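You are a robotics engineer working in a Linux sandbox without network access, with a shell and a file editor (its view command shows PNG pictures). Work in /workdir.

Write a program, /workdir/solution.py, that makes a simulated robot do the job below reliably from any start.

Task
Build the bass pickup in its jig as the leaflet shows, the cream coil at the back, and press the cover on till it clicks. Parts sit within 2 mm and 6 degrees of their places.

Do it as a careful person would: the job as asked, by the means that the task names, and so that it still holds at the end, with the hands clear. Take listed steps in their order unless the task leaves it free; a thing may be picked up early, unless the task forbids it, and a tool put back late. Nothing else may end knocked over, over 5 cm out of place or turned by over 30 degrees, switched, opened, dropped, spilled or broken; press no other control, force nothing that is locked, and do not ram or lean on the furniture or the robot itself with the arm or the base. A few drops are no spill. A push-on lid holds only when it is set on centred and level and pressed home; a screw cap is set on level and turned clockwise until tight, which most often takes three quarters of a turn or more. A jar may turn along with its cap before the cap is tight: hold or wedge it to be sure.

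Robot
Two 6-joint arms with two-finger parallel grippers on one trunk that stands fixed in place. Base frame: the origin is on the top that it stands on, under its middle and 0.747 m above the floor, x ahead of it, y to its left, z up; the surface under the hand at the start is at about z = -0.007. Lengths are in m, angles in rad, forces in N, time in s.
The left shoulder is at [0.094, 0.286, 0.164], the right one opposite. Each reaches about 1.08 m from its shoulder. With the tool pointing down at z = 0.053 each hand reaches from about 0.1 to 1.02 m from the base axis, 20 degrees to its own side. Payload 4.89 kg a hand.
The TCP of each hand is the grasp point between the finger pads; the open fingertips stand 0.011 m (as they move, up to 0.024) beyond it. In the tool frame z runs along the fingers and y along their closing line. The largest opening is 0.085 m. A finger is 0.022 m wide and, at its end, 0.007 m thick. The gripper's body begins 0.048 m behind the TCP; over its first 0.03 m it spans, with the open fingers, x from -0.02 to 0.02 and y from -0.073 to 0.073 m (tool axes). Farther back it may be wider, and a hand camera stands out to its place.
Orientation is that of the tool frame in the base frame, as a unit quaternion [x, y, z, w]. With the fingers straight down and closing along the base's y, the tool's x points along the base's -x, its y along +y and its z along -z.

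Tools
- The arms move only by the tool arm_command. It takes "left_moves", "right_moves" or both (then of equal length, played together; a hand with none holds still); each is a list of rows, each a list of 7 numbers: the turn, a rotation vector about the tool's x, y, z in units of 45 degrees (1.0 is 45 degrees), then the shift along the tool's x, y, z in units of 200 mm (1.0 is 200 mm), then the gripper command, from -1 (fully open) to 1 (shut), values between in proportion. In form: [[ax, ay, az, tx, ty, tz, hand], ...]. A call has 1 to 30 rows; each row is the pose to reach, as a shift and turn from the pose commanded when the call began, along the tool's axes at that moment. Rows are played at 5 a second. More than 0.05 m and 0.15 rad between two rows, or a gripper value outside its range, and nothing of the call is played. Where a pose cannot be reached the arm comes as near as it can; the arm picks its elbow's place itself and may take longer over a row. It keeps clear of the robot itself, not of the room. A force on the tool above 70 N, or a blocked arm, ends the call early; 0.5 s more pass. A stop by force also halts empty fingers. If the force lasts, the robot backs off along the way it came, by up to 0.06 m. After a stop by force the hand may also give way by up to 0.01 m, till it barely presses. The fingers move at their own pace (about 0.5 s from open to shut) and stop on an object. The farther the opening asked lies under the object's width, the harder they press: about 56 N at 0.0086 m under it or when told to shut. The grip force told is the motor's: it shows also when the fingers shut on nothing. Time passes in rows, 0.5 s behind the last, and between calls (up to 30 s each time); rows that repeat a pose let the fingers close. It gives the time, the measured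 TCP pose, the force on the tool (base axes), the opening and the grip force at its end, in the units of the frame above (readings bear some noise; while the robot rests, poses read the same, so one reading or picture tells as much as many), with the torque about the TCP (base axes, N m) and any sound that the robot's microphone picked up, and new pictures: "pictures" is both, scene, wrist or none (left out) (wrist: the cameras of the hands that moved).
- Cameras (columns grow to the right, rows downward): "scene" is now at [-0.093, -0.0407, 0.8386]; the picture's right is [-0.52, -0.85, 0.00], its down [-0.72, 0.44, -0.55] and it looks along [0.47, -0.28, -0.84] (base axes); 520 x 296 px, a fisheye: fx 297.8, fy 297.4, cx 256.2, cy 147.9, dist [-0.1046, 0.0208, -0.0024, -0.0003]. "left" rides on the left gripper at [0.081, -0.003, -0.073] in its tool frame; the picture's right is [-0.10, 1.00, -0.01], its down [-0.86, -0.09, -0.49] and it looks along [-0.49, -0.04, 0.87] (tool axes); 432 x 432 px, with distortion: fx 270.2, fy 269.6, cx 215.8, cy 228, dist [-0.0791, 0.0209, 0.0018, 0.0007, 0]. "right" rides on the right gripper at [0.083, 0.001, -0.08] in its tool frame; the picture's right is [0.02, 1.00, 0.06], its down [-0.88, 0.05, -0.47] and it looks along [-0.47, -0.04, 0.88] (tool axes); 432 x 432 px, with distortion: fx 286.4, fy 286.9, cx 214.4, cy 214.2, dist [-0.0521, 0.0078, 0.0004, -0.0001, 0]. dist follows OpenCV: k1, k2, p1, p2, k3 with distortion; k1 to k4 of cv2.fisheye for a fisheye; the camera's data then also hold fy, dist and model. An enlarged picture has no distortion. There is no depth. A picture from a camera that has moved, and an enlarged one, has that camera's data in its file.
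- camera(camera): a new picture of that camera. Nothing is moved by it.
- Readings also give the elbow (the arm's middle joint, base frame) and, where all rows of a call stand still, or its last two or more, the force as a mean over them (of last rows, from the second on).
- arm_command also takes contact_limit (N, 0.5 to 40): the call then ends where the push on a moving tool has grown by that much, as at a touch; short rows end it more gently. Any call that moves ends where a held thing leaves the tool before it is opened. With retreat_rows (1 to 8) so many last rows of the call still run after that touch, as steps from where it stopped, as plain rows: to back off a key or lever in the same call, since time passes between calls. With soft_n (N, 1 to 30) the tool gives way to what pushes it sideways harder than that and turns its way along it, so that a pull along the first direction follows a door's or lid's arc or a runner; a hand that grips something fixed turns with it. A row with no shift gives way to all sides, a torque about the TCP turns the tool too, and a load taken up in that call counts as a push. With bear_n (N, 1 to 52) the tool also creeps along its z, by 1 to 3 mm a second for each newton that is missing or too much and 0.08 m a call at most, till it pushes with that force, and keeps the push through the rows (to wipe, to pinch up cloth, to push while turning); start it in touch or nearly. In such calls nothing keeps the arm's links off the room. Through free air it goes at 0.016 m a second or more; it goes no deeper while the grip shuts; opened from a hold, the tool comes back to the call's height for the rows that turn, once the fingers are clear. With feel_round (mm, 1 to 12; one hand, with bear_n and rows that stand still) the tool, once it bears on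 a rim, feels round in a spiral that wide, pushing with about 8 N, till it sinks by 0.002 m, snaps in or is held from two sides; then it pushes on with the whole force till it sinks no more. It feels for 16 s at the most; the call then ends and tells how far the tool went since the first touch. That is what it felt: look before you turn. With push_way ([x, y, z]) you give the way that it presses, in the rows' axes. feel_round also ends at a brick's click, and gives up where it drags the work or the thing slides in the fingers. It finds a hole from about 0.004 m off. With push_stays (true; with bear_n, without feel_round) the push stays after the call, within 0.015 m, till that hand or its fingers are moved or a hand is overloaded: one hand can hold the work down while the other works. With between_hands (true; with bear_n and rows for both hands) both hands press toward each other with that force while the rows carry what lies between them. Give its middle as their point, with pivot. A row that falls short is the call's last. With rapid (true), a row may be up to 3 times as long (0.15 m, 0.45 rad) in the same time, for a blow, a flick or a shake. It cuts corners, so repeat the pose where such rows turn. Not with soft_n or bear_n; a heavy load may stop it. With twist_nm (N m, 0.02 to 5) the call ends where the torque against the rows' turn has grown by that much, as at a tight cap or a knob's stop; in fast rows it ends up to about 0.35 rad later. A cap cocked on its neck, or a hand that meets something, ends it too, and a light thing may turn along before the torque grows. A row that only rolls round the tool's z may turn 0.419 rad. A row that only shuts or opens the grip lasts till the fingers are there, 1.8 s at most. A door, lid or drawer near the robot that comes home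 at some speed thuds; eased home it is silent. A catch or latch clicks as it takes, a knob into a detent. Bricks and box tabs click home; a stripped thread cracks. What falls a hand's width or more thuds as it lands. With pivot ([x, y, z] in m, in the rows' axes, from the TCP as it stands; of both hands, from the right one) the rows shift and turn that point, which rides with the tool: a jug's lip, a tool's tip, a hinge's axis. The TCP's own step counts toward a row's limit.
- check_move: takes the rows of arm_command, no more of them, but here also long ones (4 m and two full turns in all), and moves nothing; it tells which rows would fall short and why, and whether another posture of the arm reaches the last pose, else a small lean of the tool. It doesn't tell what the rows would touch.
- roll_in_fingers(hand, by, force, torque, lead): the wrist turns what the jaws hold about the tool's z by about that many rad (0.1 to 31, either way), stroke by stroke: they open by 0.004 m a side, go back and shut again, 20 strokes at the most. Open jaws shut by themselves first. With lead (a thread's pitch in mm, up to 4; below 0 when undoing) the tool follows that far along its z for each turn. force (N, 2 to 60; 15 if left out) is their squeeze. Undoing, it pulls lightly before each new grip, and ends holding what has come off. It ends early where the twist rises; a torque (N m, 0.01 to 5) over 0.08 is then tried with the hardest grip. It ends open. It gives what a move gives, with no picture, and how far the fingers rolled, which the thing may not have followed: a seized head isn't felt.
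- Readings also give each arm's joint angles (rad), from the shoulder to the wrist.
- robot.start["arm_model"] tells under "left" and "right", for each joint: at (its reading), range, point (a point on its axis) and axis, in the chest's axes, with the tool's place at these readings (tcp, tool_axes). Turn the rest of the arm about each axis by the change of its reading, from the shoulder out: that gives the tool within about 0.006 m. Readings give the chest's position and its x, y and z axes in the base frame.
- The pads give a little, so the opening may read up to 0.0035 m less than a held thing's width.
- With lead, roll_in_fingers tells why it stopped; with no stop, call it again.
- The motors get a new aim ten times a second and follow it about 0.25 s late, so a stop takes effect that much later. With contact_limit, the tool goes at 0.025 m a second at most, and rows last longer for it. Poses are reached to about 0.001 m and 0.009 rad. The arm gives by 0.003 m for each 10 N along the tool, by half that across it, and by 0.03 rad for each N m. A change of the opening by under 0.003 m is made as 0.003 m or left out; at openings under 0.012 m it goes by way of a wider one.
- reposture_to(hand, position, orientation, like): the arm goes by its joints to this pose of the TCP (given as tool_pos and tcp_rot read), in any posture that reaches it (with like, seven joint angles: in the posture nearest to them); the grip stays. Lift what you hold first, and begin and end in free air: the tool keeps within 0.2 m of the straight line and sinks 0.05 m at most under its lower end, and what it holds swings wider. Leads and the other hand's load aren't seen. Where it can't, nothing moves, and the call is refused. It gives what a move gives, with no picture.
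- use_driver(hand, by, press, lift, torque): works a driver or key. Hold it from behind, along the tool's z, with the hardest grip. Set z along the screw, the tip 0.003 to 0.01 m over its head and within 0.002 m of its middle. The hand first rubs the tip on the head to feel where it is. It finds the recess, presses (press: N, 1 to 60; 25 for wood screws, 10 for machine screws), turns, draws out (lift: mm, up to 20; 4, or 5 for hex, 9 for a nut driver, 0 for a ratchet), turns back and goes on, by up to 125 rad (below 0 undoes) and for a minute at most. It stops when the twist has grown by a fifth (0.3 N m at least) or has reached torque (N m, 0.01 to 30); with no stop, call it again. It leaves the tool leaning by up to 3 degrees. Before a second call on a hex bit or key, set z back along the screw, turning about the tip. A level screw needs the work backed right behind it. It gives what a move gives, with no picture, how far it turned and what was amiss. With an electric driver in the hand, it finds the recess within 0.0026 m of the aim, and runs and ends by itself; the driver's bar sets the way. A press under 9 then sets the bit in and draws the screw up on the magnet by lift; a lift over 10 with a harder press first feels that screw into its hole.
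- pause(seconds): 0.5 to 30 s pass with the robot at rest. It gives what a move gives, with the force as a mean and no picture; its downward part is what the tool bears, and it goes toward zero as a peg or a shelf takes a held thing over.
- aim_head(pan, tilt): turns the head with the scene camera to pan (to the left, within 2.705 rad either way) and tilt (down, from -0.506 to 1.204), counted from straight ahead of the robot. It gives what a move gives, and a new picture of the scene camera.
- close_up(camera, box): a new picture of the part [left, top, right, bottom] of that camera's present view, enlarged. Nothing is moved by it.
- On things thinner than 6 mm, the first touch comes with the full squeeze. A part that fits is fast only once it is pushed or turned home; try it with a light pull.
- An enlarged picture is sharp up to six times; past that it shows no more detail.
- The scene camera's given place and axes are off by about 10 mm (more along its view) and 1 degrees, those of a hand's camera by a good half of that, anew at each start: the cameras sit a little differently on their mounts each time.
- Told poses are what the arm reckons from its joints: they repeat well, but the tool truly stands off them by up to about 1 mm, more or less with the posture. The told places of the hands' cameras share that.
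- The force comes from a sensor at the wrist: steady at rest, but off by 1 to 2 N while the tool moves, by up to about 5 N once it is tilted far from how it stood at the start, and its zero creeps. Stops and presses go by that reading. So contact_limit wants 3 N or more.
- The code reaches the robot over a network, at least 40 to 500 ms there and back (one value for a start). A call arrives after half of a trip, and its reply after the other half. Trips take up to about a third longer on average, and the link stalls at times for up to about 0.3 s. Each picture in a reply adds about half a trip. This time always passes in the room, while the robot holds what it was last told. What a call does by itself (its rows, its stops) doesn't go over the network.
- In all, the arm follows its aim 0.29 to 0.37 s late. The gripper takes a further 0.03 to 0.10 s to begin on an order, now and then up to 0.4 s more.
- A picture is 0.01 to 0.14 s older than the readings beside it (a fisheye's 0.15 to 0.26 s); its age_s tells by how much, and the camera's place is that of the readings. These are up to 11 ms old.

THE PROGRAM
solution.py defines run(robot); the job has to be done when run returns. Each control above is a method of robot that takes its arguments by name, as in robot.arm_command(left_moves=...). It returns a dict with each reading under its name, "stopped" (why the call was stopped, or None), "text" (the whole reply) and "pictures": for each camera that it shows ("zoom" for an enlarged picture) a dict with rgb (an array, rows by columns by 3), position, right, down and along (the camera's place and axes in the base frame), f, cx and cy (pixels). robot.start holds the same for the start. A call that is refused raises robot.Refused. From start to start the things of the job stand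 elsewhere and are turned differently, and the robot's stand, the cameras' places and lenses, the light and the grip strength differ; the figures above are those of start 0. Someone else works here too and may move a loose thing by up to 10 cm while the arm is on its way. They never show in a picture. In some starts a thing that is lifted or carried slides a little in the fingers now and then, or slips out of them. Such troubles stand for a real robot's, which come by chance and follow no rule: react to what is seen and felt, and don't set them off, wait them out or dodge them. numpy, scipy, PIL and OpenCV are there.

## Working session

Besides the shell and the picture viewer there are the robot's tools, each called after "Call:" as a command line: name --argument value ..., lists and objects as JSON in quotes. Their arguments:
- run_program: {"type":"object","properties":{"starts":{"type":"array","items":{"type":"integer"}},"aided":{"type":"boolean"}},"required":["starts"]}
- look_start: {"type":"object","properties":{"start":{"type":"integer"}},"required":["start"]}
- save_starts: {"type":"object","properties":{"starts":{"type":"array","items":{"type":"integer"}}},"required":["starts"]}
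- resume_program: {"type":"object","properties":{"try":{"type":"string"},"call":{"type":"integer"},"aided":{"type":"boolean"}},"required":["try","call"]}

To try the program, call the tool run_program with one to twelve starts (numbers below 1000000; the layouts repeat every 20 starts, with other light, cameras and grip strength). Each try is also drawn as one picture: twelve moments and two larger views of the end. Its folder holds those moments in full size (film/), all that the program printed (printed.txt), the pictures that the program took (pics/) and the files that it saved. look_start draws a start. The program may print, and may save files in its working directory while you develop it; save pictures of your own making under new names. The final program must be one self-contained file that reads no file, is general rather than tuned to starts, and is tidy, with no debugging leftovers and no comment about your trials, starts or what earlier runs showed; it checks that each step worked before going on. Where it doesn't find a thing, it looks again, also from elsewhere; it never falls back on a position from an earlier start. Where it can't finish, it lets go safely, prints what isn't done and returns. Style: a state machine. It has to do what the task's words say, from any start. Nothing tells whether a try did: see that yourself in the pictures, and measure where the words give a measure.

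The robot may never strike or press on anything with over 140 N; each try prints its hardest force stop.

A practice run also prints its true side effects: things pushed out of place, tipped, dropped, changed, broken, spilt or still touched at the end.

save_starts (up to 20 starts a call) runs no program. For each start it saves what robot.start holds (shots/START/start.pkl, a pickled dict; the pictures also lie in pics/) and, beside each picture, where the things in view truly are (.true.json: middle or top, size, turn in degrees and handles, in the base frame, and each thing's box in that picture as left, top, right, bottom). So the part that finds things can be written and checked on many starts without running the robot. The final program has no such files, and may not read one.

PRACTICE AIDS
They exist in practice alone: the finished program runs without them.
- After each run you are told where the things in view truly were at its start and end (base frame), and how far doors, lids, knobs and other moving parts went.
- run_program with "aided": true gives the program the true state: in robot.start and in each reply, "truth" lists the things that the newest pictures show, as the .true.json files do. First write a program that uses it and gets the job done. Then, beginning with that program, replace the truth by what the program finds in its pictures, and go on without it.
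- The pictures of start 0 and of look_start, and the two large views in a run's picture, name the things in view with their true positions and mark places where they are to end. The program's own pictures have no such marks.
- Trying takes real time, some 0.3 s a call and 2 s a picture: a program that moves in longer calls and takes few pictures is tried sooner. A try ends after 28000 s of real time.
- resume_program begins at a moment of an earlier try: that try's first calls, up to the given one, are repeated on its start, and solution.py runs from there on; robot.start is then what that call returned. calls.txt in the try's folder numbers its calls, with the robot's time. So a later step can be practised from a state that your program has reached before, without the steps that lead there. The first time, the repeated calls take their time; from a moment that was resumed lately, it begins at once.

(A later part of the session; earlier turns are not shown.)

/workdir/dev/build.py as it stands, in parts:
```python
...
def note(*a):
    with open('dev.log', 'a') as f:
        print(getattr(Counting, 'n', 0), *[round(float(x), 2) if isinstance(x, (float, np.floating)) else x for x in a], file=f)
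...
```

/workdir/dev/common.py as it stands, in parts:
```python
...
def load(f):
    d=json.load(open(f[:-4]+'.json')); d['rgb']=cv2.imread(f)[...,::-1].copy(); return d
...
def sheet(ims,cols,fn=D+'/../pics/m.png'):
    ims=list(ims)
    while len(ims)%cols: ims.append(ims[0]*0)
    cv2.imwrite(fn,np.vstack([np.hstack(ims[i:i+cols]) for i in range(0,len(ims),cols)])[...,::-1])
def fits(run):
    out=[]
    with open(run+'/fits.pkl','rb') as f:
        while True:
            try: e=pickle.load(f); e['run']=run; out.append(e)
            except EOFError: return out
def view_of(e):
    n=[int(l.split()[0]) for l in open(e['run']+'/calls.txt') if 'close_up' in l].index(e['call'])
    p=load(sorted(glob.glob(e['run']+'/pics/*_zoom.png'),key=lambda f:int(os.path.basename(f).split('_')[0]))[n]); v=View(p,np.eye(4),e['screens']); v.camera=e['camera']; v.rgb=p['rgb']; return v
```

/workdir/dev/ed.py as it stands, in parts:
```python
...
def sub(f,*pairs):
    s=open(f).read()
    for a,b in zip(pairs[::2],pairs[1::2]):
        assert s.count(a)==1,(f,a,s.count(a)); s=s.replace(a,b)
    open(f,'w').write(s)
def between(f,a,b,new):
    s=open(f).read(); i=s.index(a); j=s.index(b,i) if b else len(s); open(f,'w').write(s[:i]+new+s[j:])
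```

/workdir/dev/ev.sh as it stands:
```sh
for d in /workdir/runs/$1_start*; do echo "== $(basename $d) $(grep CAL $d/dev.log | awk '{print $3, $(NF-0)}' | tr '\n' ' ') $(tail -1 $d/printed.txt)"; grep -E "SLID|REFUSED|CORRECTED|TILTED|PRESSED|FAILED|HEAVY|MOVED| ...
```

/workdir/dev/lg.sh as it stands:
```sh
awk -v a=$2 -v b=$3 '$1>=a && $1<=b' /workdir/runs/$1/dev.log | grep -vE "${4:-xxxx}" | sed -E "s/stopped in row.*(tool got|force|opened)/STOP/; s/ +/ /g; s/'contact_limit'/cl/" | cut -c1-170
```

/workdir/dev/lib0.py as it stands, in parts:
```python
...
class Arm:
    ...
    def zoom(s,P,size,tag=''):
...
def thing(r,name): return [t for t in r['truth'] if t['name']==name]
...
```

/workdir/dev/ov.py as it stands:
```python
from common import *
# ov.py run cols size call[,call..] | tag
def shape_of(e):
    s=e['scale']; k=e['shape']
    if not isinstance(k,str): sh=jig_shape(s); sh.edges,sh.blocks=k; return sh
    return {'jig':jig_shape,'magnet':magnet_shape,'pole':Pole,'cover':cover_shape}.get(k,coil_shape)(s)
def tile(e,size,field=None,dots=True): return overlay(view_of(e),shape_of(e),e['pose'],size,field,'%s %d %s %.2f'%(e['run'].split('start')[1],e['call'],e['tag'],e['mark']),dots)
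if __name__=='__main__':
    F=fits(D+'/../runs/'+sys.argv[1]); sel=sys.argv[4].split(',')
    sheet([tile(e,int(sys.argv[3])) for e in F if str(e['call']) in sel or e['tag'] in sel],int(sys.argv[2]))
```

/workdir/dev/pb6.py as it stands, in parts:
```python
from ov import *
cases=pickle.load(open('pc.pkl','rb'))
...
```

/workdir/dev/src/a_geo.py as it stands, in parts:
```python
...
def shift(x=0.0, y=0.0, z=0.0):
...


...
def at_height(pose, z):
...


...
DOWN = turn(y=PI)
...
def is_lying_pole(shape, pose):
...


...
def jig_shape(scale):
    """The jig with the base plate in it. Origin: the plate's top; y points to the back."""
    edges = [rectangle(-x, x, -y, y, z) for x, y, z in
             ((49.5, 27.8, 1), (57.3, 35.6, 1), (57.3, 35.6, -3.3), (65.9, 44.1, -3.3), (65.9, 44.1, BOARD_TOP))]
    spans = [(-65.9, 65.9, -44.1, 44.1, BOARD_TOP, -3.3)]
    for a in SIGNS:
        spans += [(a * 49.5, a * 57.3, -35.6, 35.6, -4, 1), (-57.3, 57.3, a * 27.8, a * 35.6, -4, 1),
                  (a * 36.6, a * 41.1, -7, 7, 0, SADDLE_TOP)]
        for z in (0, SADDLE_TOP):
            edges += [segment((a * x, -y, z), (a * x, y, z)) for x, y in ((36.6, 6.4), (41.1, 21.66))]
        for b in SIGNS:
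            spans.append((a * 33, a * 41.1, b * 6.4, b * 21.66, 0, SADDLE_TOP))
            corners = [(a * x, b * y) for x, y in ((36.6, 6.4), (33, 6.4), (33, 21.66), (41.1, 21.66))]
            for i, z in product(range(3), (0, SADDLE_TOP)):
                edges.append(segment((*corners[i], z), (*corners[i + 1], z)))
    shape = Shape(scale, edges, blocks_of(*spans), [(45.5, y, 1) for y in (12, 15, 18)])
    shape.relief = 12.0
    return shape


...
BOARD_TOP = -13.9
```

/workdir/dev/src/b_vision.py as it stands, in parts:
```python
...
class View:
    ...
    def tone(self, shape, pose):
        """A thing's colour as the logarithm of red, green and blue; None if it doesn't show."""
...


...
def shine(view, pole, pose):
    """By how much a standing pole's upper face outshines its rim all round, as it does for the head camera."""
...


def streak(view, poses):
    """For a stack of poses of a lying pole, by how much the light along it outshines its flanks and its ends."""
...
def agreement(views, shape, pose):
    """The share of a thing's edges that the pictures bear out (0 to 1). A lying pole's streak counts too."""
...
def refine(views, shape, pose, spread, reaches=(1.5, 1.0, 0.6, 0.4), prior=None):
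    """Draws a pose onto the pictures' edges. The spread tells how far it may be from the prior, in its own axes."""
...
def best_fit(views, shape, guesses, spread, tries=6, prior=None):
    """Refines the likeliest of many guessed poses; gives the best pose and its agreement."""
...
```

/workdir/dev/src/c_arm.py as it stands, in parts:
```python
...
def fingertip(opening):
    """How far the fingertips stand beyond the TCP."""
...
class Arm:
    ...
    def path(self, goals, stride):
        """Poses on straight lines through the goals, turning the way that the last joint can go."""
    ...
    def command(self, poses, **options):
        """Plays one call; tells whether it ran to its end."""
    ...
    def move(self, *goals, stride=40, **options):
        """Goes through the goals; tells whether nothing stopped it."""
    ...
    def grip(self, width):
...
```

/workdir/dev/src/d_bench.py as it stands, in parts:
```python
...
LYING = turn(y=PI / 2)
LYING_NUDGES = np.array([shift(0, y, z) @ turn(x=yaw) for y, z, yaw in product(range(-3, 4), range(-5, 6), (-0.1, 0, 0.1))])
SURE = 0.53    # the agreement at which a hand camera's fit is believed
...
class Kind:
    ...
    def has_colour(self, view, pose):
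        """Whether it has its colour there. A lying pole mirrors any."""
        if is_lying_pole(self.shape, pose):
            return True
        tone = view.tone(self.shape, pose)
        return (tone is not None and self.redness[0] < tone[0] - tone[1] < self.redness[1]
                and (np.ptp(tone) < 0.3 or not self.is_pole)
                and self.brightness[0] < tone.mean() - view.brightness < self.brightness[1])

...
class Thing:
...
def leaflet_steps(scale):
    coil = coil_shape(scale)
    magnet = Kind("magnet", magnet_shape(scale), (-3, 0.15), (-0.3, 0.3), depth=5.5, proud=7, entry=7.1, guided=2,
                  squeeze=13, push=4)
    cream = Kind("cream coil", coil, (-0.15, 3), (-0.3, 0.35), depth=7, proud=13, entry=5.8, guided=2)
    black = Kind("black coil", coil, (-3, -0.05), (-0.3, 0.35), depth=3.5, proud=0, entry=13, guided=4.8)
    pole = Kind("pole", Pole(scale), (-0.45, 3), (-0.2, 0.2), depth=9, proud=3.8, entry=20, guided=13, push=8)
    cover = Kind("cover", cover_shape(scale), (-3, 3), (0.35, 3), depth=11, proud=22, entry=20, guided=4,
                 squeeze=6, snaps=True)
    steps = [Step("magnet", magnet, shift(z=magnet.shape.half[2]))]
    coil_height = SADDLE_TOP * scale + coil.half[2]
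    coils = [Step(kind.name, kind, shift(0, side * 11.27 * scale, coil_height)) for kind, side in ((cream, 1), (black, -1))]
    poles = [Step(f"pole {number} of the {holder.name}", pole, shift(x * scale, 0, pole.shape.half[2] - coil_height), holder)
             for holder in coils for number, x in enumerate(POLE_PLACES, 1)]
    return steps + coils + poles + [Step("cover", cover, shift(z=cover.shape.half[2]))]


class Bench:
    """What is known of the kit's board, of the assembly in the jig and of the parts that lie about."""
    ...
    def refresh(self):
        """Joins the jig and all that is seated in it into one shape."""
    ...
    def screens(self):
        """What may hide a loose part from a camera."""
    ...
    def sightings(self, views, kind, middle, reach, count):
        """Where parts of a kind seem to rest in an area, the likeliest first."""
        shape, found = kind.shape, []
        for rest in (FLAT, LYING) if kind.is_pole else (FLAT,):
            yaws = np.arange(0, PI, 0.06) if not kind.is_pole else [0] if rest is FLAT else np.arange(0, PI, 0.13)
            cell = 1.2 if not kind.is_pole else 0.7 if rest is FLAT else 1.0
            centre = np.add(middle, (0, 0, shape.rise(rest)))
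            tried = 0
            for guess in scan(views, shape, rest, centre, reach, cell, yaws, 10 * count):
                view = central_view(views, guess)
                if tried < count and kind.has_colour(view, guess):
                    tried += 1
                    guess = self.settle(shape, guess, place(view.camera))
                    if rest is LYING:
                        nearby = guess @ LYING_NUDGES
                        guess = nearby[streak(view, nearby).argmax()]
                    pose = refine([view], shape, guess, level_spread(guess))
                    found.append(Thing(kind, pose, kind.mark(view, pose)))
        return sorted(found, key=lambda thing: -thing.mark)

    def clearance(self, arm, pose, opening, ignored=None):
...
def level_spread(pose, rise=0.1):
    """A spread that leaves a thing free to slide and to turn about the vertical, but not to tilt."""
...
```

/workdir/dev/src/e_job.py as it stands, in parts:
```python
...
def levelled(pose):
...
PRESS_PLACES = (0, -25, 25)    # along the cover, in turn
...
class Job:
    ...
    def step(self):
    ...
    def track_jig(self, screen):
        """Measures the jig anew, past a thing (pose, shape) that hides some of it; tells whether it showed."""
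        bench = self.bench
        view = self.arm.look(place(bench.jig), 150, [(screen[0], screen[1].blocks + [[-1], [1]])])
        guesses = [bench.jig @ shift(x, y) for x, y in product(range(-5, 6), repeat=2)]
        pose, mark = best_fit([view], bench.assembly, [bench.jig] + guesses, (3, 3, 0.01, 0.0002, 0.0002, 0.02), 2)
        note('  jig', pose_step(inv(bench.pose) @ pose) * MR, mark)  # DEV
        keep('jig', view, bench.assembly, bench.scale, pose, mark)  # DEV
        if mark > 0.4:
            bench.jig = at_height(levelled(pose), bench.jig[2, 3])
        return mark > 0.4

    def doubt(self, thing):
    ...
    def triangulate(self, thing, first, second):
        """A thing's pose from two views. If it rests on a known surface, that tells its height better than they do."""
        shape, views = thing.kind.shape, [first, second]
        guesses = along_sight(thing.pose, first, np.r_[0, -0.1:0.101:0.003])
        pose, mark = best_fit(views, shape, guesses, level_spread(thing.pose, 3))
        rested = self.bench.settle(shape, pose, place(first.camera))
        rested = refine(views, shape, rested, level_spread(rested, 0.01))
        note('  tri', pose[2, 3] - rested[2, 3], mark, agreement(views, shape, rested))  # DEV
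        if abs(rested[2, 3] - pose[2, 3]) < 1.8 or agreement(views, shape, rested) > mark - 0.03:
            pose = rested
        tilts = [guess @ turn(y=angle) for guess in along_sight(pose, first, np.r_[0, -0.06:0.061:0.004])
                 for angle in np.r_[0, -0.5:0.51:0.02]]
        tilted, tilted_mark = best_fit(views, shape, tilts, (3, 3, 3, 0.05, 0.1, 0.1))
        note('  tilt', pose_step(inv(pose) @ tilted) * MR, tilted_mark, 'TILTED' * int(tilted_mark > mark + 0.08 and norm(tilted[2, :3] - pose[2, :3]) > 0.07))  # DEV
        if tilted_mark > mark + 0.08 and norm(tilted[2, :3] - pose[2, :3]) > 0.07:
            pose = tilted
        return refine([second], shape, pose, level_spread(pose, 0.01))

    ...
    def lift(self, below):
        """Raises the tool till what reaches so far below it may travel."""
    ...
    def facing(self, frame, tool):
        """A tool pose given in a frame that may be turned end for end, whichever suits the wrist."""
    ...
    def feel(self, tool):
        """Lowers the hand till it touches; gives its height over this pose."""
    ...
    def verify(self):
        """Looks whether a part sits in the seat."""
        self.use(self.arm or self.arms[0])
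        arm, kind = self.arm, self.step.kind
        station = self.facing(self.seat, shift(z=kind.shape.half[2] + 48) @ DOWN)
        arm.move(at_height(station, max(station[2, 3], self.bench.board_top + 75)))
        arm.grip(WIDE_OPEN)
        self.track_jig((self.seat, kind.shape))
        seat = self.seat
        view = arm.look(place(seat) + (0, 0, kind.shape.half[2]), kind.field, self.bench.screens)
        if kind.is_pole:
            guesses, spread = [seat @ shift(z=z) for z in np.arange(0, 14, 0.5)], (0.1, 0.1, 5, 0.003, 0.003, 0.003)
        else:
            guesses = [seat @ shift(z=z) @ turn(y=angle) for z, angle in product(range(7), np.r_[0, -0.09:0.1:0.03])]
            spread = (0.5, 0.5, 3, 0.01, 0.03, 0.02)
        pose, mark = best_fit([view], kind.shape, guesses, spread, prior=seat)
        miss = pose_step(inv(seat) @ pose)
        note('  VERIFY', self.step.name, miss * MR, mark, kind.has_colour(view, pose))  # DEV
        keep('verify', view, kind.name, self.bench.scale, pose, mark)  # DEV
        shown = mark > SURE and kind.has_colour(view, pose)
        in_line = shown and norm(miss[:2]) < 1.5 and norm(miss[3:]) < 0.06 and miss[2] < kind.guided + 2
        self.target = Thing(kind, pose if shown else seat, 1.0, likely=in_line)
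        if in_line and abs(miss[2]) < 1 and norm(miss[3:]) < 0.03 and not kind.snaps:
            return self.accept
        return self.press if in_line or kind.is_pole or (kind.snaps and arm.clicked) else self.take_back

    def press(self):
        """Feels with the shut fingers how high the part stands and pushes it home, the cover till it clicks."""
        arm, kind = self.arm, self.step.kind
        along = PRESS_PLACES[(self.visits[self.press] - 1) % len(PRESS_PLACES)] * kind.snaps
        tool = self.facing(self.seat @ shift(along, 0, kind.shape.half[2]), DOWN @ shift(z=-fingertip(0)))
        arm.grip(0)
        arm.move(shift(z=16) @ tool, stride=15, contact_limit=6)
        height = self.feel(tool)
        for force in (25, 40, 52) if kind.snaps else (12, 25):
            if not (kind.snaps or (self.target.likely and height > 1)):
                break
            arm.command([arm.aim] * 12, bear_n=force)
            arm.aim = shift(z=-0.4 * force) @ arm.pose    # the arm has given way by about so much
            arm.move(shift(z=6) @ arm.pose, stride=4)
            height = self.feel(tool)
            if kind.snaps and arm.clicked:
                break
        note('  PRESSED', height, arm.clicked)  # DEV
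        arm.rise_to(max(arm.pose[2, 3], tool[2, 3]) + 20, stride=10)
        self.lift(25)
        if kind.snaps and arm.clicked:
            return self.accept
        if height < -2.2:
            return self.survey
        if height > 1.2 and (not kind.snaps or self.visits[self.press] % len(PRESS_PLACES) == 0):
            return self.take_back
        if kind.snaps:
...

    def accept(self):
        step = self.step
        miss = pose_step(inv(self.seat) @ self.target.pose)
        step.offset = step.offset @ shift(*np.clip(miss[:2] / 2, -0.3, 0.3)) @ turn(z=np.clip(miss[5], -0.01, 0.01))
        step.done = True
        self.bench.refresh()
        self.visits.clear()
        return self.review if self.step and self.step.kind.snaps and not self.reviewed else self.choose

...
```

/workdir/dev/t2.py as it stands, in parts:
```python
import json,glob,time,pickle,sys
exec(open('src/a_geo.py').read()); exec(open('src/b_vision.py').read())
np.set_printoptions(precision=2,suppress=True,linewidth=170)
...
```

View /workdir/pics/m.png

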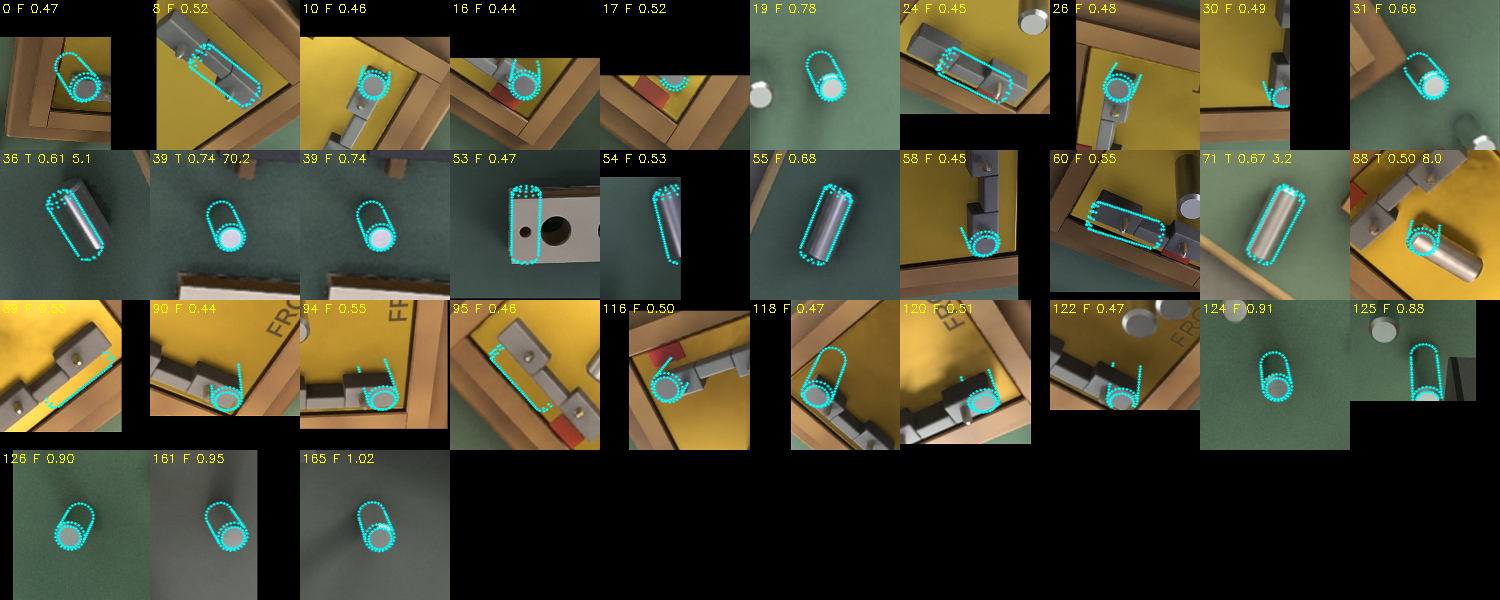

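```bash
cd /workdir/dev && python - <<'EOF'
from ed import *
sub('d_bench.py','''                    if rest is LYING:
                        nearby = guess @ LYING_NUDGES
                        guess = nearby[streak(view, nearby).argmax()]
                    pose = refine([view], shape, guess, level_spread(guess))
''','''                    pose = refine([view], shape, guess, level_spread(guess))
                    if rest is LYING:
                        pose, _ = best_fit([view], shape, [guess, *guess @ LYING_NUDGES], level_spread(guess), 2)
''')
sub('e_job.py','''        pose, mark = best_fit(views, shape, guesses, level_spread(thing.pose, 3))
''','''        if is_lying_pole(shape, thing.pose):
            guesses.extend(thing.pose @ LYING_NUDGES)
        pose, mark = best_fit(views, shape, guesses, level_spread(thing.pose, 3))
''')
EOF
python build.py; python pb6.py; python t4.py | cut -c1-100
```

```text
1581 lines
0 40 ok 36.0 d [ 0.34  1.8  70.24] mark [0.5  0.67 0.72 0.76] false [0.28 0.42 0.7 ]
1 133 ok 133.0 d [0.12 0.53 1.21] mark [0.54 0.72 0.92 1.03] false [0.4  0.77 1.02]
0.36725759506225586
007_start0 7s [0.84, 0.63, 0.7, 0.67] 0.86 0.78 0.77 0.77 0.73 0.72 0.67 0.67 0.46
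007_start1 7s [0.92, 0.75, 0.73, 0.76] 0.82 0.80 0.77 0.74 0.73 0.72 0.70 0.69L
007_start2 7s [0.93, 0.76, 0.76, 0.72] 0.82 0.78 0.74 0.74 0.73 0.71 0.70 0.69
007_start3 7s [0.88, 0.73, 0.74, 0.72] 0.80 0.75 0.75 0.72 0.71 0.70 0.55 0.40
007_start4 7s [0.87, 0.72, 0.75, 0.76] 0.86 0.85 0.81 0.80 0.77 0.75 0.75 0.73
007_start5 7s [0.9, 0.71, 0.71, 0.75] 0.89 0.78 0.75 0.75 0.74 0.71 0.71 0.55
007_start6 7s [0.93, 0.74, 0.73, 0.72] 0.74 0.74 0.72 0.72 0.70 0.70 0.69 0.63 0.46L
007_start7 7s [0.93, 0.71, 0.72, 0.74] 0.80 0.78 0.75 0.72 0.70 0.70 0.70 0.66
007_start8 7s [0.93, 0.59, 0.72, 0.77] 0.85 0.79 0.77 0.77 0.74 0.73 0.68 0.68
007_start9 7s [0.94, 0.7, 0.72, 0.75] 0.81 0.80 0.79 0.79 0.77 0.76 0.71 0.68
007_start20 7s [0.86, 0.65, 0.77, 0.62] 0.75 0.75 0.74 0.74 0.73 0.73 0.65 0.64
007_start21 7s [0.9, 0.78, 0.72, 0.68] 0.84 0.82 0.82 0.81 0.80 0.75 0.74 0.69
014_start4 7s [0.87, 0.7, 0.75, 0.69] 0.85 0.81 0.80 0.77L 0.73 0.72L 0.66 0.65L
014_start22 6s [0.92, 0.7, 0.75, 0.67] 0.83 0.82 0.80 0.80 0.74L 0.73 0.72L 0.67L
014_start26 6s [0.93, 0.69, 0.74, 0.75] 0.80 0.80 0.76 0.75 0.71L 0.70L 0.66L 0.63L 0.47
014_start28 7s [0.93, 0.72, 0.73, 0.84] 0.85 0.82 0.80 0.79 0.78 0.71L 0.64L 0.40
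013_start1 8s [0.9, 0.74, 0.74, 0.67] 0.87 0.81 0.77 0.77 0.76 0.76L 0.74 0.72
```

Call:
run_program --starts '[1,5]'

```text
start 1: the program ran to its end; ended at 1090 s after 832 calls; force stops 0; side effects: none; picture: runs/016_start1/film.png
truly, at the start (base frame, m): bar magnet middle [0.159, 0.186, 0.016], turned 93.0 degrees; cream coil middle [0.21, 0.139, 0.012], turned -117.0 degrees; black coil middle [0.274, 0.204, 0.012], turned -84.0 degrees; pole piece middle [0.392, -0.104, 0.018], turned -121.0 degrees; pole piece middle [0.357, -0.043, 0.018], turned -78.0 degrees; pole piece middle [0.357, -0.072, 0.018], turned -167.0 degrees; pole piece middle [0.324, -0.033, 0.018], turned -81.0 degrees; pickup cover middle [0.328, 0.056, 0.018], turned -165.0 degrees; pickup leaflet middle [0.549, 0.075, 0.127], turned -83.0 degrees; blue band t-shirt middle [0.628, 0.448, 0.036], its own corners (two of the hem, then the upper outer ends) [[0.608, 0.558, -0.004], [0.652, 0.433, -0.005], [0.496, 0.528, -0.004], [0.683, 0.525, -0.005]], the middle of its top edge [0.609, 0.32, -0.003], 13% lying open; pickup kit board middle [0.278, 0.022, 0.008], turned -84.0 degrees; pickup base plate middle [0.235, 0.017, 0.025], turned -84.0 degrees
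truly, at the end (base frame, m): bar magnet middle [0.236, 0.017, 0.027], turned 95.0 degrees; cream coil middle [0.21, 0.139, 0.012], turned -117.0 degrees; black coil middle [0.274, 0.204, 0.012], turned -84.0 degrees; pickup cover middle [0.328, 0.056, 0.018], turned -165.0 degrees; pickup base plate middle [0.235, 0.017, 0.025], turned -84.0 degrees; pickup kit board middle [0.278, 0.022, 0.008], turned -84.0 degrees
Not done: magnet, cream coil, black coil, pole 1 of the cream coil, pole 2 of the cream coil, pole 3 of the cream coil, pole 4 of the cream coil, pole 1 of the black coil, pole 2 of the black coil, pole 3 of the black coil, pole 4 of the black coil, cover

start 5: the program ran to its end; ended at 589 s after 426 calls; force stops 0; side effects: none; picture: runs/016_start5/film.png
truly, at the start (base frame, m): bar magnet middle [0.218, 0.118, 0.014], turned -84.0 degrees; cream coil middle [0.288, 0.056, 0.011], turned 90.0 degrees; black coil middle [0.393, 0.067, 0.011], turned -57.0 degrees; pole piece middle [0.427, -0.284, 0.016], turned -81.0 degrees; pole piece middle [0.457, -0.202, 0.016], turned -71.0 degrees; pole piece middle [0.376, -0.372, 0.005], turned -117.0 degrees; pole piece middle [0.446, -0.154, 0.016], turned -13.0 degrees; pole piece middle [0.391, -0.159, 0.016], turned -153.0 degrees; pickup cover middle [0.456, -0.018, 0.016], turned -73.0 degrees; pickup leaflet middle [0.626, -0.01, 0.125], turned -83.0 degrees; pickup kit board middle [0.346, -0.048, 0.006], turned -84.0 degrees; pickup base plate middle [0.304, -0.053, 0.023], turned -84.0 degrees
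truly, at the end (base frame, m): cream coil middle [0.315, -0.051, 0.032], turned 96.0 degrees; black coil middle [0.293, -0.053, 0.032], turned -84.0 degrees; pole piece middle [0.314, -0.042, 0.03], turned -139.0 degrees; pole piece middle [0.316, -0.059, 0.03], turned 17.0 degrees; pole piece middle [0.291, -0.044, 0.03], turned 86.0 degrees; pole piece middle [0.29, -0.027, 0.03], turned 16.0 degrees; pole piece middle [0.312, -0.024, 0.03], turned -87.0 degrees; pole piece middle [0.296, -0.08, 0.03], turned -5.0 degrees; pole piece middle [0.318, -0.077, 0.03], turned 64.0 degrees; pole piece middle [0.293, -0.062, 0.03], turned -72.0 degrees; pickup cover middle [0.304, -0.052, 0.03], turned -84.0 degrees; pickup base plate middle [0.304, -0.052, 0.023], turned -84.0 degrees; pickup kit board middle [0.346, -0.048, 0.006], turned -84.0 degrees; pickup leaflet middle [0.626, -0.01, 0.125], turned -83.0 degrees
The pickup is built and its cover has clicked home.
```

```bash
cd /workdir && sh dev/ev.sh 016 24 | cut -c1-1100; sh dev/lg.sh 016_start1 40 125 'cmd|STATE|seen|tilt' | cut -c1-140 | head -60
```

```text
== 016_start1 right 0.25 left 0.29  Not done: magnet, cream coil, black coil, pole 1 of the cream coil, pole 2 of the cream coil, pole 3 of the cream coil, pole 4 of the cream coil, pole 1 of the black coil, pole 2 of the black coil, pole 3 of the black coil, pole 4 of the black coil, cover
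68 take_back magnet|78 GRASP FAILED|106 take_back magnet|119 SLID|124  [-0.08 0.77 6.26] REFUSED|127  [ 0.1 -0.12 5.91] REFUSED|130  [ 1.41 -0.05 5.41] REFUSED|140 take_back magnet|153 SLID|158  [-0.74 -0.43 7.91] REFUSED|161  [-0.04 -0.4 8.11] REFUSED|161 CORRECTED -0.91|169  [ 0.64 -0.04 6.67] REFUSED|172  [-0.74 0.2 7.27] REFUSED|180  [-0.42 1. 7.08] REFUSED|183  [ 0.75 -0.42 6.78] REFUSED|186  [ 1.21 -0.52 6.77] REFUSED|189  [-1.89 0.01 7.29] REFUSED|197  [0.94 0.63 6.89] REFUSED|200  [-0.69 0.06 6.49] REFUSED|203  [ 0.56 -0.13 6.19] REFUSED|206  [-1.14 0.61 6.89] REFUSED|207 set_down magnet|219 take_back magnet|
== 016_start5 right 0.26 left 0.36  The pickup is built and its cover has clicked home.
72 PRESSED -0.82 False|150 PRESSED -0.77 False|222 dropped pole 3 cream coil|231 PRESSED -3.6 False|232 survey pole 3 cream coil|423 PRESSED -0.67 True|
43 CAL right [235.73 17.32 20.18] -1.47 scale 101.28 [ 2.49 -3.21 -8.21 -2.6 16.6 -1.53] miss 0.25
43 head [14.89 -4.65 -1.24 14.92 -9.64 5.8 ]
44 plan right cost 0.09 gap 5 yaw 92.83 lean -0.0 refused 0
47 first [ 0.35 -0.36 -0.28] True 0.64
48 plan right cost 0.09 gap 5 yaw 92.54 lean -0.0 refused 0
50 tri 0.07 0.65 0.64
50 second [159.87 186.04 16.46] moved [0. 0. 0.] foot 6.67 uv [-173.13 -58.22] 0.69
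56 hold still [-0.24 0.09 -0. -0.08 -0.25 1.76] 0.71 free [ 0.05 0.09 -0.5 -0.31 -7.5 2.03] 0.72
57 jig [-0.07 -0.07 0. 0. -0. -0.06] 0.72
61 inserted [-0.03 -0. -0.38] 
67 jig [ 0.04 -0.09 0. 0. 0.01 0.35] 0.71
68 VERIFY magnet [ 0.79 0.23 4.24 0.07 108.22 -2.78] 0.8 True
69 plan right cost 0.16 gap 5 yaw 95.48 lean -0.11 refused 0
72 first [ 0.28 -0.03 -3.47] True 0.77
73 plan right cost 0.15 gap 5 yaw 95.39 lean -0.0 refused 0
75 tri 6.61 0.71 0.56
75 second [236.26 14.84 27.12] moved [0. 0. 0.] foot 17.34 uv [2.49 0.28] 0.78
78 GRASP FAILED
82 plan right cost 1.75 gap 5 yaw 95.38 lean 0.0 refused 0
85 first [ 0.08 1.77 -2.3 ] True 0.79
86 plan right cost 0.95 gap 5 yaw 95.43 lean 0.0 refused 0
88 tri 3.76 0.72 0.6
88 second [236.28 16.32 24.28] moved [0. 0. 0.] foot 14.48 uv [1.03 0.44] 0.74
94 hold still [-0.03 -0.23 -0.01 0.05 0.92 -0.95] 0.65 free [ 0.42 -0.22 -0.9 0.17 -0.42 -0.28] 0.75
95 jig [ 0.57 0.07 -0. -0. 0.02 -0.11] 0.67
99 inserted [0.1 0.26 0.44] 
105 jig [ 0.15 0.1 -0. -0. 0. 0.06] 0.62
106 VERIFY magnet [ 0.48 0.28 4.23 -0.37 77.39 4.84] 0.79 True
107 plan right cost 1.76 gap 5 yaw 95.9 lean -0.08 refused 0
110 first [ 0.05 0.68 -3.11] True 0.81
111 plan right cost 0.95 gap 5 yaw 95.74 lean -0.0 refused 0
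113 tri 3.88 0.69 0.68
113 second [236.32 16.74 20.51] moved [0. 0. 0.] foot 10.72 uv [0.62 0.53] 0.65
119 hold still [-0.11 0.09 0. -0.03 -0.11 1.78] 0.3 free [ 1.39 0.09 1.71 -0.09 -14.53 0.56] 0.75
119 SLID
120 jig [ 0.51 0.13 -0. -0.01 0.01 0.83] 0.65
124 inserted [-0.08 0.77 6.26] REFUSED
```

```bash
cd /workdir/dev && sh lg.sh 016_start1 60 66 | cut -c1-130; cat > o2.py <<'EOF'
from ov import *
F=fits('../runs/'+sys.argv[1]); sel=sys.argv[4].split(',')
E=[e for e in F if str(e['call']) in sel]
sheet([tile(e,int(sys.argv[2]),int(sys.argv[3]),d) for d in (False,True) for e in E],len(E))
EOF
python o2.py 016_start1 390 90 68,72,75,106
```

```text
60 cmd r 1 [235.5 16.4 55.3] err [ 0.35 0.23 -0.12 3.75 0.73 3.04] F [0.1, 0.9, 0.0] open 11.6 22.4 {cl: 6} t 98.4
61 cmd r 5 [235.7 16.8 46.2] err [-0.03 -0.01 -0.12 3.75 0.73 3.04] F [0.2, 0.9, 0.3] open 11.6 22.9 {cl: 4} t 100.2
61 inserted [-0.03 -0. -0.38] 
62 cmd r 3 [235.7 16.8 46.2] err [-0.02 -0.01 -0.09 3.75 0.73 3.04] F [0.2, 0.5, 1.0] open 18.4 0.0 t 101.7
63 cmd r 3 [235.8 16.6 66.1] err [ 0.21 -0.1 0.01 3.75 0.73 3.04] F [0.4, 0.5, 0.7] open 18.4 0.1 t 103.1
64 cmd r 1 [235.8 16.7 77.3] err [ 0.07 -0.09 -0.2 3.75 0.73 3.04] F [0.6, 0.5, -0.1] open 18.4 0.1 t 104.0
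64 STATE verify magnet
65 cmd r 1 [235.9 17.7 81.3] err [-0.29 -0.28 -0.2 4.17 1.62 3.31] F [0.8, 0.3, 0.3] open 18.4 0.1 t 105.0
66 cmd r 3 [235.9 17.7 81.3] err [-0.25 -0.23 -0.17 4.17 1.62 -3.82] F [0.4, 0.3, 0.4] open 85.2 0.1 t 106.9
```

View /workdir/pics/m.png

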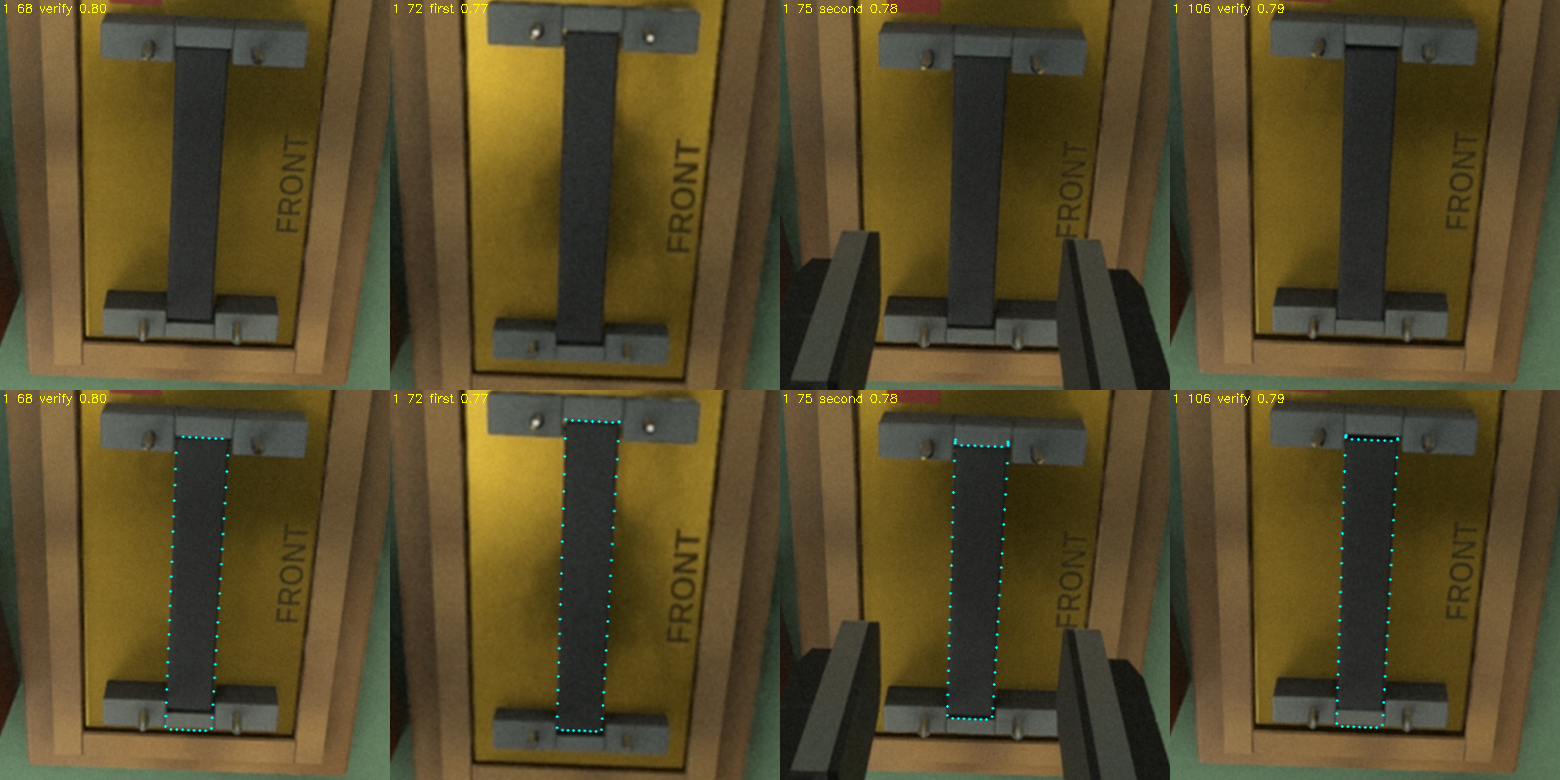

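```bash
cd /workdir/dev && python - <<'EOF'
from ed import *
sub('a_geo.py',"spans = [(-65.9, 65.9, -44.1, 44.1, BOARD_TOP, -3.3)]","spans = [(-65.9, 65.9, -44.1, 44.1, BOARD_TOP, -3.3), (-49.5, 49.5, -27.8, 27.8, -4, 0)]")
between('e_job.py',"        shown = mark > SURE and kind.has_colour(view, pose)\n",'    def accept(','''        shown = mark > SURE and kind.has_colour(view, pose)
        home = shown and norm(miss[:2]) < 1.5 and abs(miss[2]) < 1 and norm(miss[3:]) < 0.03
        self.target = Thing(kind, pose if home else seat, 1.0, likely=shown)
        return self.accept if home and not kind.snaps else self.press

    def press(self):
        """Feels with the shut fingers how high the part stands and pushes it home, the cover till it clicks."""
        arm, kind, turns = self.arm, self.step.kind, self.visits[self.press]
        along = PRESS_PLACES[(turns - 1) % len(PRESS_PLACES)] if kind.snaps else 0
        tool = self.facing(self.seat @ shift(along, 0, kind.shape.half[2]), DOWN @ shift(z=-fingertip(0)))
        arm.grip(0)
        arm.move(shift(z=kind.entry + 4) @ tool, stride=15)
        height = self.feel(tool)
        for force in (25, 40, 52) if kind.snaps else (12, 25):
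            if (-2.2 if kind.snaps else 1) < height < kind.guided + 0.5 and (self.target.likely or not kind.is_pole):
                arm.command([arm.aim] * 12, bear_n=force)
                arm.aim = shift(z=-0.4 * force) @ arm.pose    # the arm has given way by about so much
                arm.move(shift(z=6) @ arm.pose, stride=4)
                height = self.feel(tool)
            if kind.snaps and arm.clicked:
                break
        note('  PRESSED', height, arm.clicked)  # DEV
        arm.move(shift(z=20) @ arm.aim, stride=10)
        self.lift(25)
        if kind.snaps and arm.clicked:
            return self.accept
        if height < -2.2:
            return self.survey
        if kind.snaps and height < (kind.guided if turns % len(PRESS_PLACES) else 1.2):
            return self.press if turns < 3 * len(PRESS_PLACES) else self.give_up
        return self.accept if height < 1.2 else self.take_back

''')
EOF
python build.py; sh lg.sh 016_start5 212 250 'seen|tilt|STATE|tri' | cut -c1-150; grep review ../runs/016_start5/dev.log
```

```text
1576 lines
213 cmd l 7 [ 189.6 -308.9 107.5] err [-0.31 -0.25 -0.12 -2.86 5.64 -0. ] F [0.4, 0.8, -0.1] open 54.4 0.1 t 306.4
214 first [0.53 1.33 0.4 ] True 1.01
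215 plan left cost 0.02 gap 5 yaw -75.0 lean -0.0 refused 0
216 cmd l 5 [ 190.6 -307.2 63.6] err [-0.01 0.25 0.18 0.52 3.21 -1.99] F [-0.1, 0.9, -0.1] open 33.2 0.0 t 309.1
217 second [ 190.25 -307.39 4.94] moved [0. 0. 0.] foot -11.7 uv [ 240.03 -140.26] 1.1
218 cmd l 3 [ 190.6 -307.2 63.5] err [-0.01 0.13 0.2 2.06 1.67 -1.79] F [0.3, 0.9, -0.4] open 19.2 0.2 t 311.1
219 cmd l 8 [ 190.4 -306.9 32.8] err [ 0.47 0.3 -0.41 0.87 1.54 -1.95] F [0.0, 0.9, 0.1] open 19.2 0.1 {cl: 5} t 313.5
220 cmd l 3 [ 190.4 -306.9 32.8] err [ 0.31 0.2 -0.27 2.45 0.33 -1.95] F [0.2, 0.9, 0.2] open 8.8 91.7 t 315.2
221 cmd l 4 [ 190.6 -307.2 78.7] err [-0.04 0.31 0.1 0.87 1.54 -1.95] F [0.1, 0.4, -0.6] open 8.8 91.7 t 316.8
222 cmd l 12 [307.5 -76.4 91.4] err [-14.72 -9.97 0.7 4.47 -4.34 -11.29] F [-0.3, 0.7, -0.2] open 0.0 65.8 stopped in row 12 (left hand): the held thi
223 cmd l 3 [307.6 -76.2 91.4] err [ 0.22 0.07 -0.03 2.64 -2.62 1.3 ] F [-0.2, 0.4, -0.3] open 16.0 0.1 t 321.4
224 cmd l 3 [307.3 -75.9 111.2] err [ 0.55 -0.19 0.17 2.64 -2.62 1.3 ] F [0.0, 0.3, -0.2] open 16.0 0.1 t 322.8
225 cmd l 1 [316.2 -61.5 89.8] err [-0.39 0.3 0.45 2.98 -2.67 -1.32] F [-0.5, 0.7, -0.4] open 16.0 0.0 t 323.8
226 cmd l 3 [316.2 -61.4 89.8] err [-0.16 0.21 0.3 2.98 -2.67 -1.32] F [-0.4, 0.7, -0.4] open 85.2 0.0 t 325.6
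227 jig [-0.55 -0.69 -0.27 0.05 0.02 5.06] 0.54
228 VERIFY pole 3 of the cream coil [-0.01 0.05 -2.61 -0.56 -0.54 -0. ] 0.49 False
229 cmd l 3 [316.2 -61.4 89.7] err [-0.16 0.21 0.4 2.98 -2.67 -1.32] F [-0.5, 0.6, -0.4] open 0.0 71.6 t 328.2
230 cmd l 1 [315.5 -61.6 83.1] err [-0.6 0.05 -0.7 2.98 -2.66 3.25] F [-0.3, 0.6, 0.3] open 0.0 71.3 {cl: 6} t 329.4
231 cmd l 10 [315.5 -61.4 62.8] err [-0.41 0.07 0.1 2.98 -2.66 3.25] F [0.2, 0.6, -0.1] open 0.0 71.3 {cl: 4} t 332.1
231 felt -3.6
231 PRESSED -3.6 False
232 cmd l 3 [315.3 -61. 86.1] err [ 0.1 -0.1 0.3 2.98 -2.66 3.25] F [0.0, 1.1, -0.3] open 0.0 71.2 t 333.6
233 cmd l 7 [315.5 -60.1 360.4] err [ 0.95 0.22 -0.4 1.65 -4.16 3.25] F [0.3, 0.9, -0.1] open 0.0 71.5 t 335.8
234 cmd l 20 [467. 670. 356.2] err [-0.84 -0.5 3.8 5.78 1.6 1.64] F [-0.1, 0.9, 0.1] open 0.0 71.5 t 340.6
235 cmd l 15 [-118.4 810.4 363.4] err [ 0.6 0.08 -3.4 -0.58 -6.3 -1.85] F [0.0, 0.4, -0.2] open 0.0 71.5 t 344.4
243 cmd r 1 [-118.2 -810.8 359.7] err [ 0.23 0.35 0.3 -1.91 -0.62 0.02] F [0.2, 0.0, -0.3] open 85.2 0.1 t 352.7
244 cmd r 20 [ 492.3 -477.5 359.1] err [ 0.45 1.01 0.9 4.78 3.02 -0.93] F [0.1, -0.4, -0.5] open 85.2 0.1 t 357.6
245 cmd r 12 [302.8 -54.5 359. ] err [ 1.2 -0.02 1. 5.66 1.99 -0.01] F [0.7, -0.4, 0.6] open 85.2 0.1 t 360.9
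246 plan right cost 0.0 gap 5 yaw -0.0 lean 0.0 refused 0
248 cmd r 10 [ 471.9 -286.1 120. ] err [-0.1 -0.58 -0.92 -2.02 -0.04 -4. ] F [0.5, -0.3, 0.5] open 54.4 0.1 t 364.1
249 first [ 0.26 0.73 -0.42] True 1.02
250 plan right cost 0.0 gap 5 yaw -0.0 lean -0.0 refused 0
389 STATE review cover
392   review True [0.16 0.2  0.24] 
392   review True [0.06 0.09 0.12] 
392   review True [-0.05 -0.02  0.01] 
392   review True [0.44 0.47 0.49] 
392   review True [-0.01  0.03  0.06] 
392   review True [-0.12 -0.09 -0.06] 
392   review True [-0.41 -0.38 -0.35] 
392   review True [-0.34 -0.3  -0.27] 
```

```bash
cd /workdir/dev && cat > r1.py <<'EOF'
from ov import *
R=[];ims=[]
for run in ['013_start1','013_start4','013_start6','013_start7','013_start8','013_start9','016_start5']:
    F=fits('../runs/'+run); n=0
    for a,c in zip(F,F[1:]):
        if c['tag']=='verify' and c['shape']=='pole' and c['mark']>.52:
            n+=1; v=view_of(a); v.screens=v.screens[:1]; b=Bench(levelled(a['pose']),a['scale'])
            for s in b.steps[:3]: s.done=True
            b.refresh(); v.screens+=b.screens
            for i,s in enumerate(b.steps[3:11]):
                p=b.jig@s.seat; t=v.tone(s.kind.shape,p)
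                q=refine([v],s.kind.shape,p,(.3,.3,.3,.002,.002,.002))
                if t is not None: R.append((i<n,t.mean()-v.brightness,np.ptp(t),t[0]-t[2],agreement([v],s.kind.shape,q),shine(v,s.kind.shape,q),s.kind.mark(v,q)))
            if n==5: ims.append(tile(a,300,100,False))
R=np.array(R)
for f in (0,1): print(f,(R[:,0]==f).sum(),'\n',np.percentile(R[R[:,0]==f,1:],[0,2,50,98,100],axis=0))
fs=sorted(glob.glob('../runs/016_start5/pics/*zoom.png'),key=lambda f:int(os.path.basename(f).split('_')[0]))
ims.append(cv2.resize(load(fs[-7])['rgb'],(300,300))); sheet(ims,4)
EOF
python r1.py
```

```text
0 196 
 [[-1.53  0.2   0.2   0.04 -1.8   0.01]
 [-1.51  0.27  0.27  0.09 -1.64  0.06]
 [-1.16  0.7   0.7   0.34 -0.65  0.31]
 [-0.11  1.1   1.1   0.52 -0.15  0.49]
 [ 0.17  1.16  1.16  0.59 -0.09  0.56]]
1 244 
 [[-0.09  0.   -0.13  0.4  -0.51  0.37]
 [-0.07  0.01 -0.12  0.44 -0.4   0.42]
 [ 0.2   0.05 -0.    0.63 -0.05  0.63]
 [ 0.78  0.12  0.1   0.79  0.95  1.04]
 [ 1.16  0.13  0.12  0.83  1.03  1.08]]
```

View /workdir/pics/m.png

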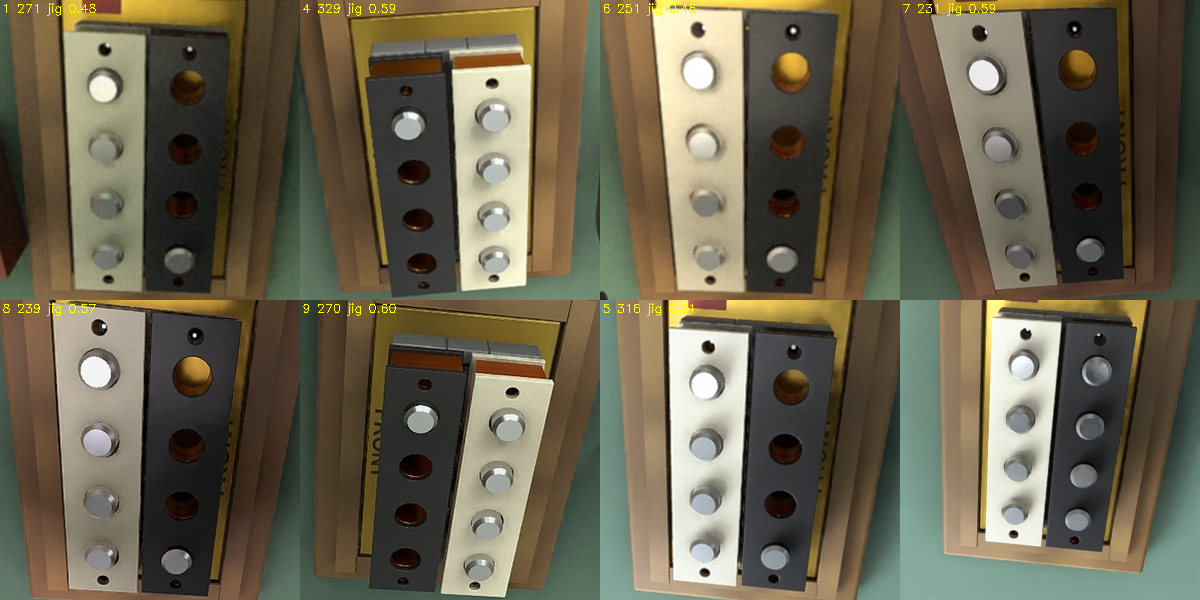

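```bash
cd /workdir/dev && python - <<'EOF'
from ed import *
sub('d_bench.py',"(-0.45, 3), (-0.2, 0.2)","(-0.7, 3), (-0.2, 0.2)","np.ptp(tone) < 0.3","np.ptp(tone) < 0.28")
sub('e_job.py','''        if mark > 0.4:
            bench.jig = at_height(levelled(pose), bench.jig[2, 3])
        return mark > 0.4
''','''        if mark < 0.33:
            return False
        bench.jig = at_height(levelled(pose), bench.jig[2, 3])
        return True
''')
EOF
echo "E=R[R[:,0]==0]; print(np.sort(E[E[:,2]<.4,1])[-5:], np.sort(E[E[:,1]>-.9,2])[:5])" >> r1.py; python r1.py | tail -1; python t4.py | cut -c1-110 | awk '{print $1,$(NF-2),$(NF-1),$NF,NF-6}' | tr '\n' '|'; python build.py
```

```text
[-0.69 -0.64 -0.64 -0.58  0.17] [0.2  0.24 0.26 0.27 0.28]
007_start0 0.67 0.67 0.46 9|007_start1 0.72 0.70 0.69L 8|007_start2 0.71 0.70 0.69 8|007_start3 0.70 0.55 0.40 8|007_start4 0.75 0.75 0.73 8|007_start5 0.71 0.71 0.55 8|007_start6 0.69 0.63 0.46L 9|007_start7 0.70 0.70 0.66 8|007_start8 0.73 0.68 0.68 8|007_start9 0.76 0.71 0.68 8|007_start20 0.73 0.65 0.64 8|007_start21 0.75 0.74 0.69 8|014_start4 0.72L 0.66 0.65L 8|014_start22 0.73 0.72L 0.67L 8|014_start26 0.66L 0.64L 0.47 9|014_start28 0.71L 0.64L 0.40 8|013_start1 0.76L 0.74 0.72 8|1577 lines
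```

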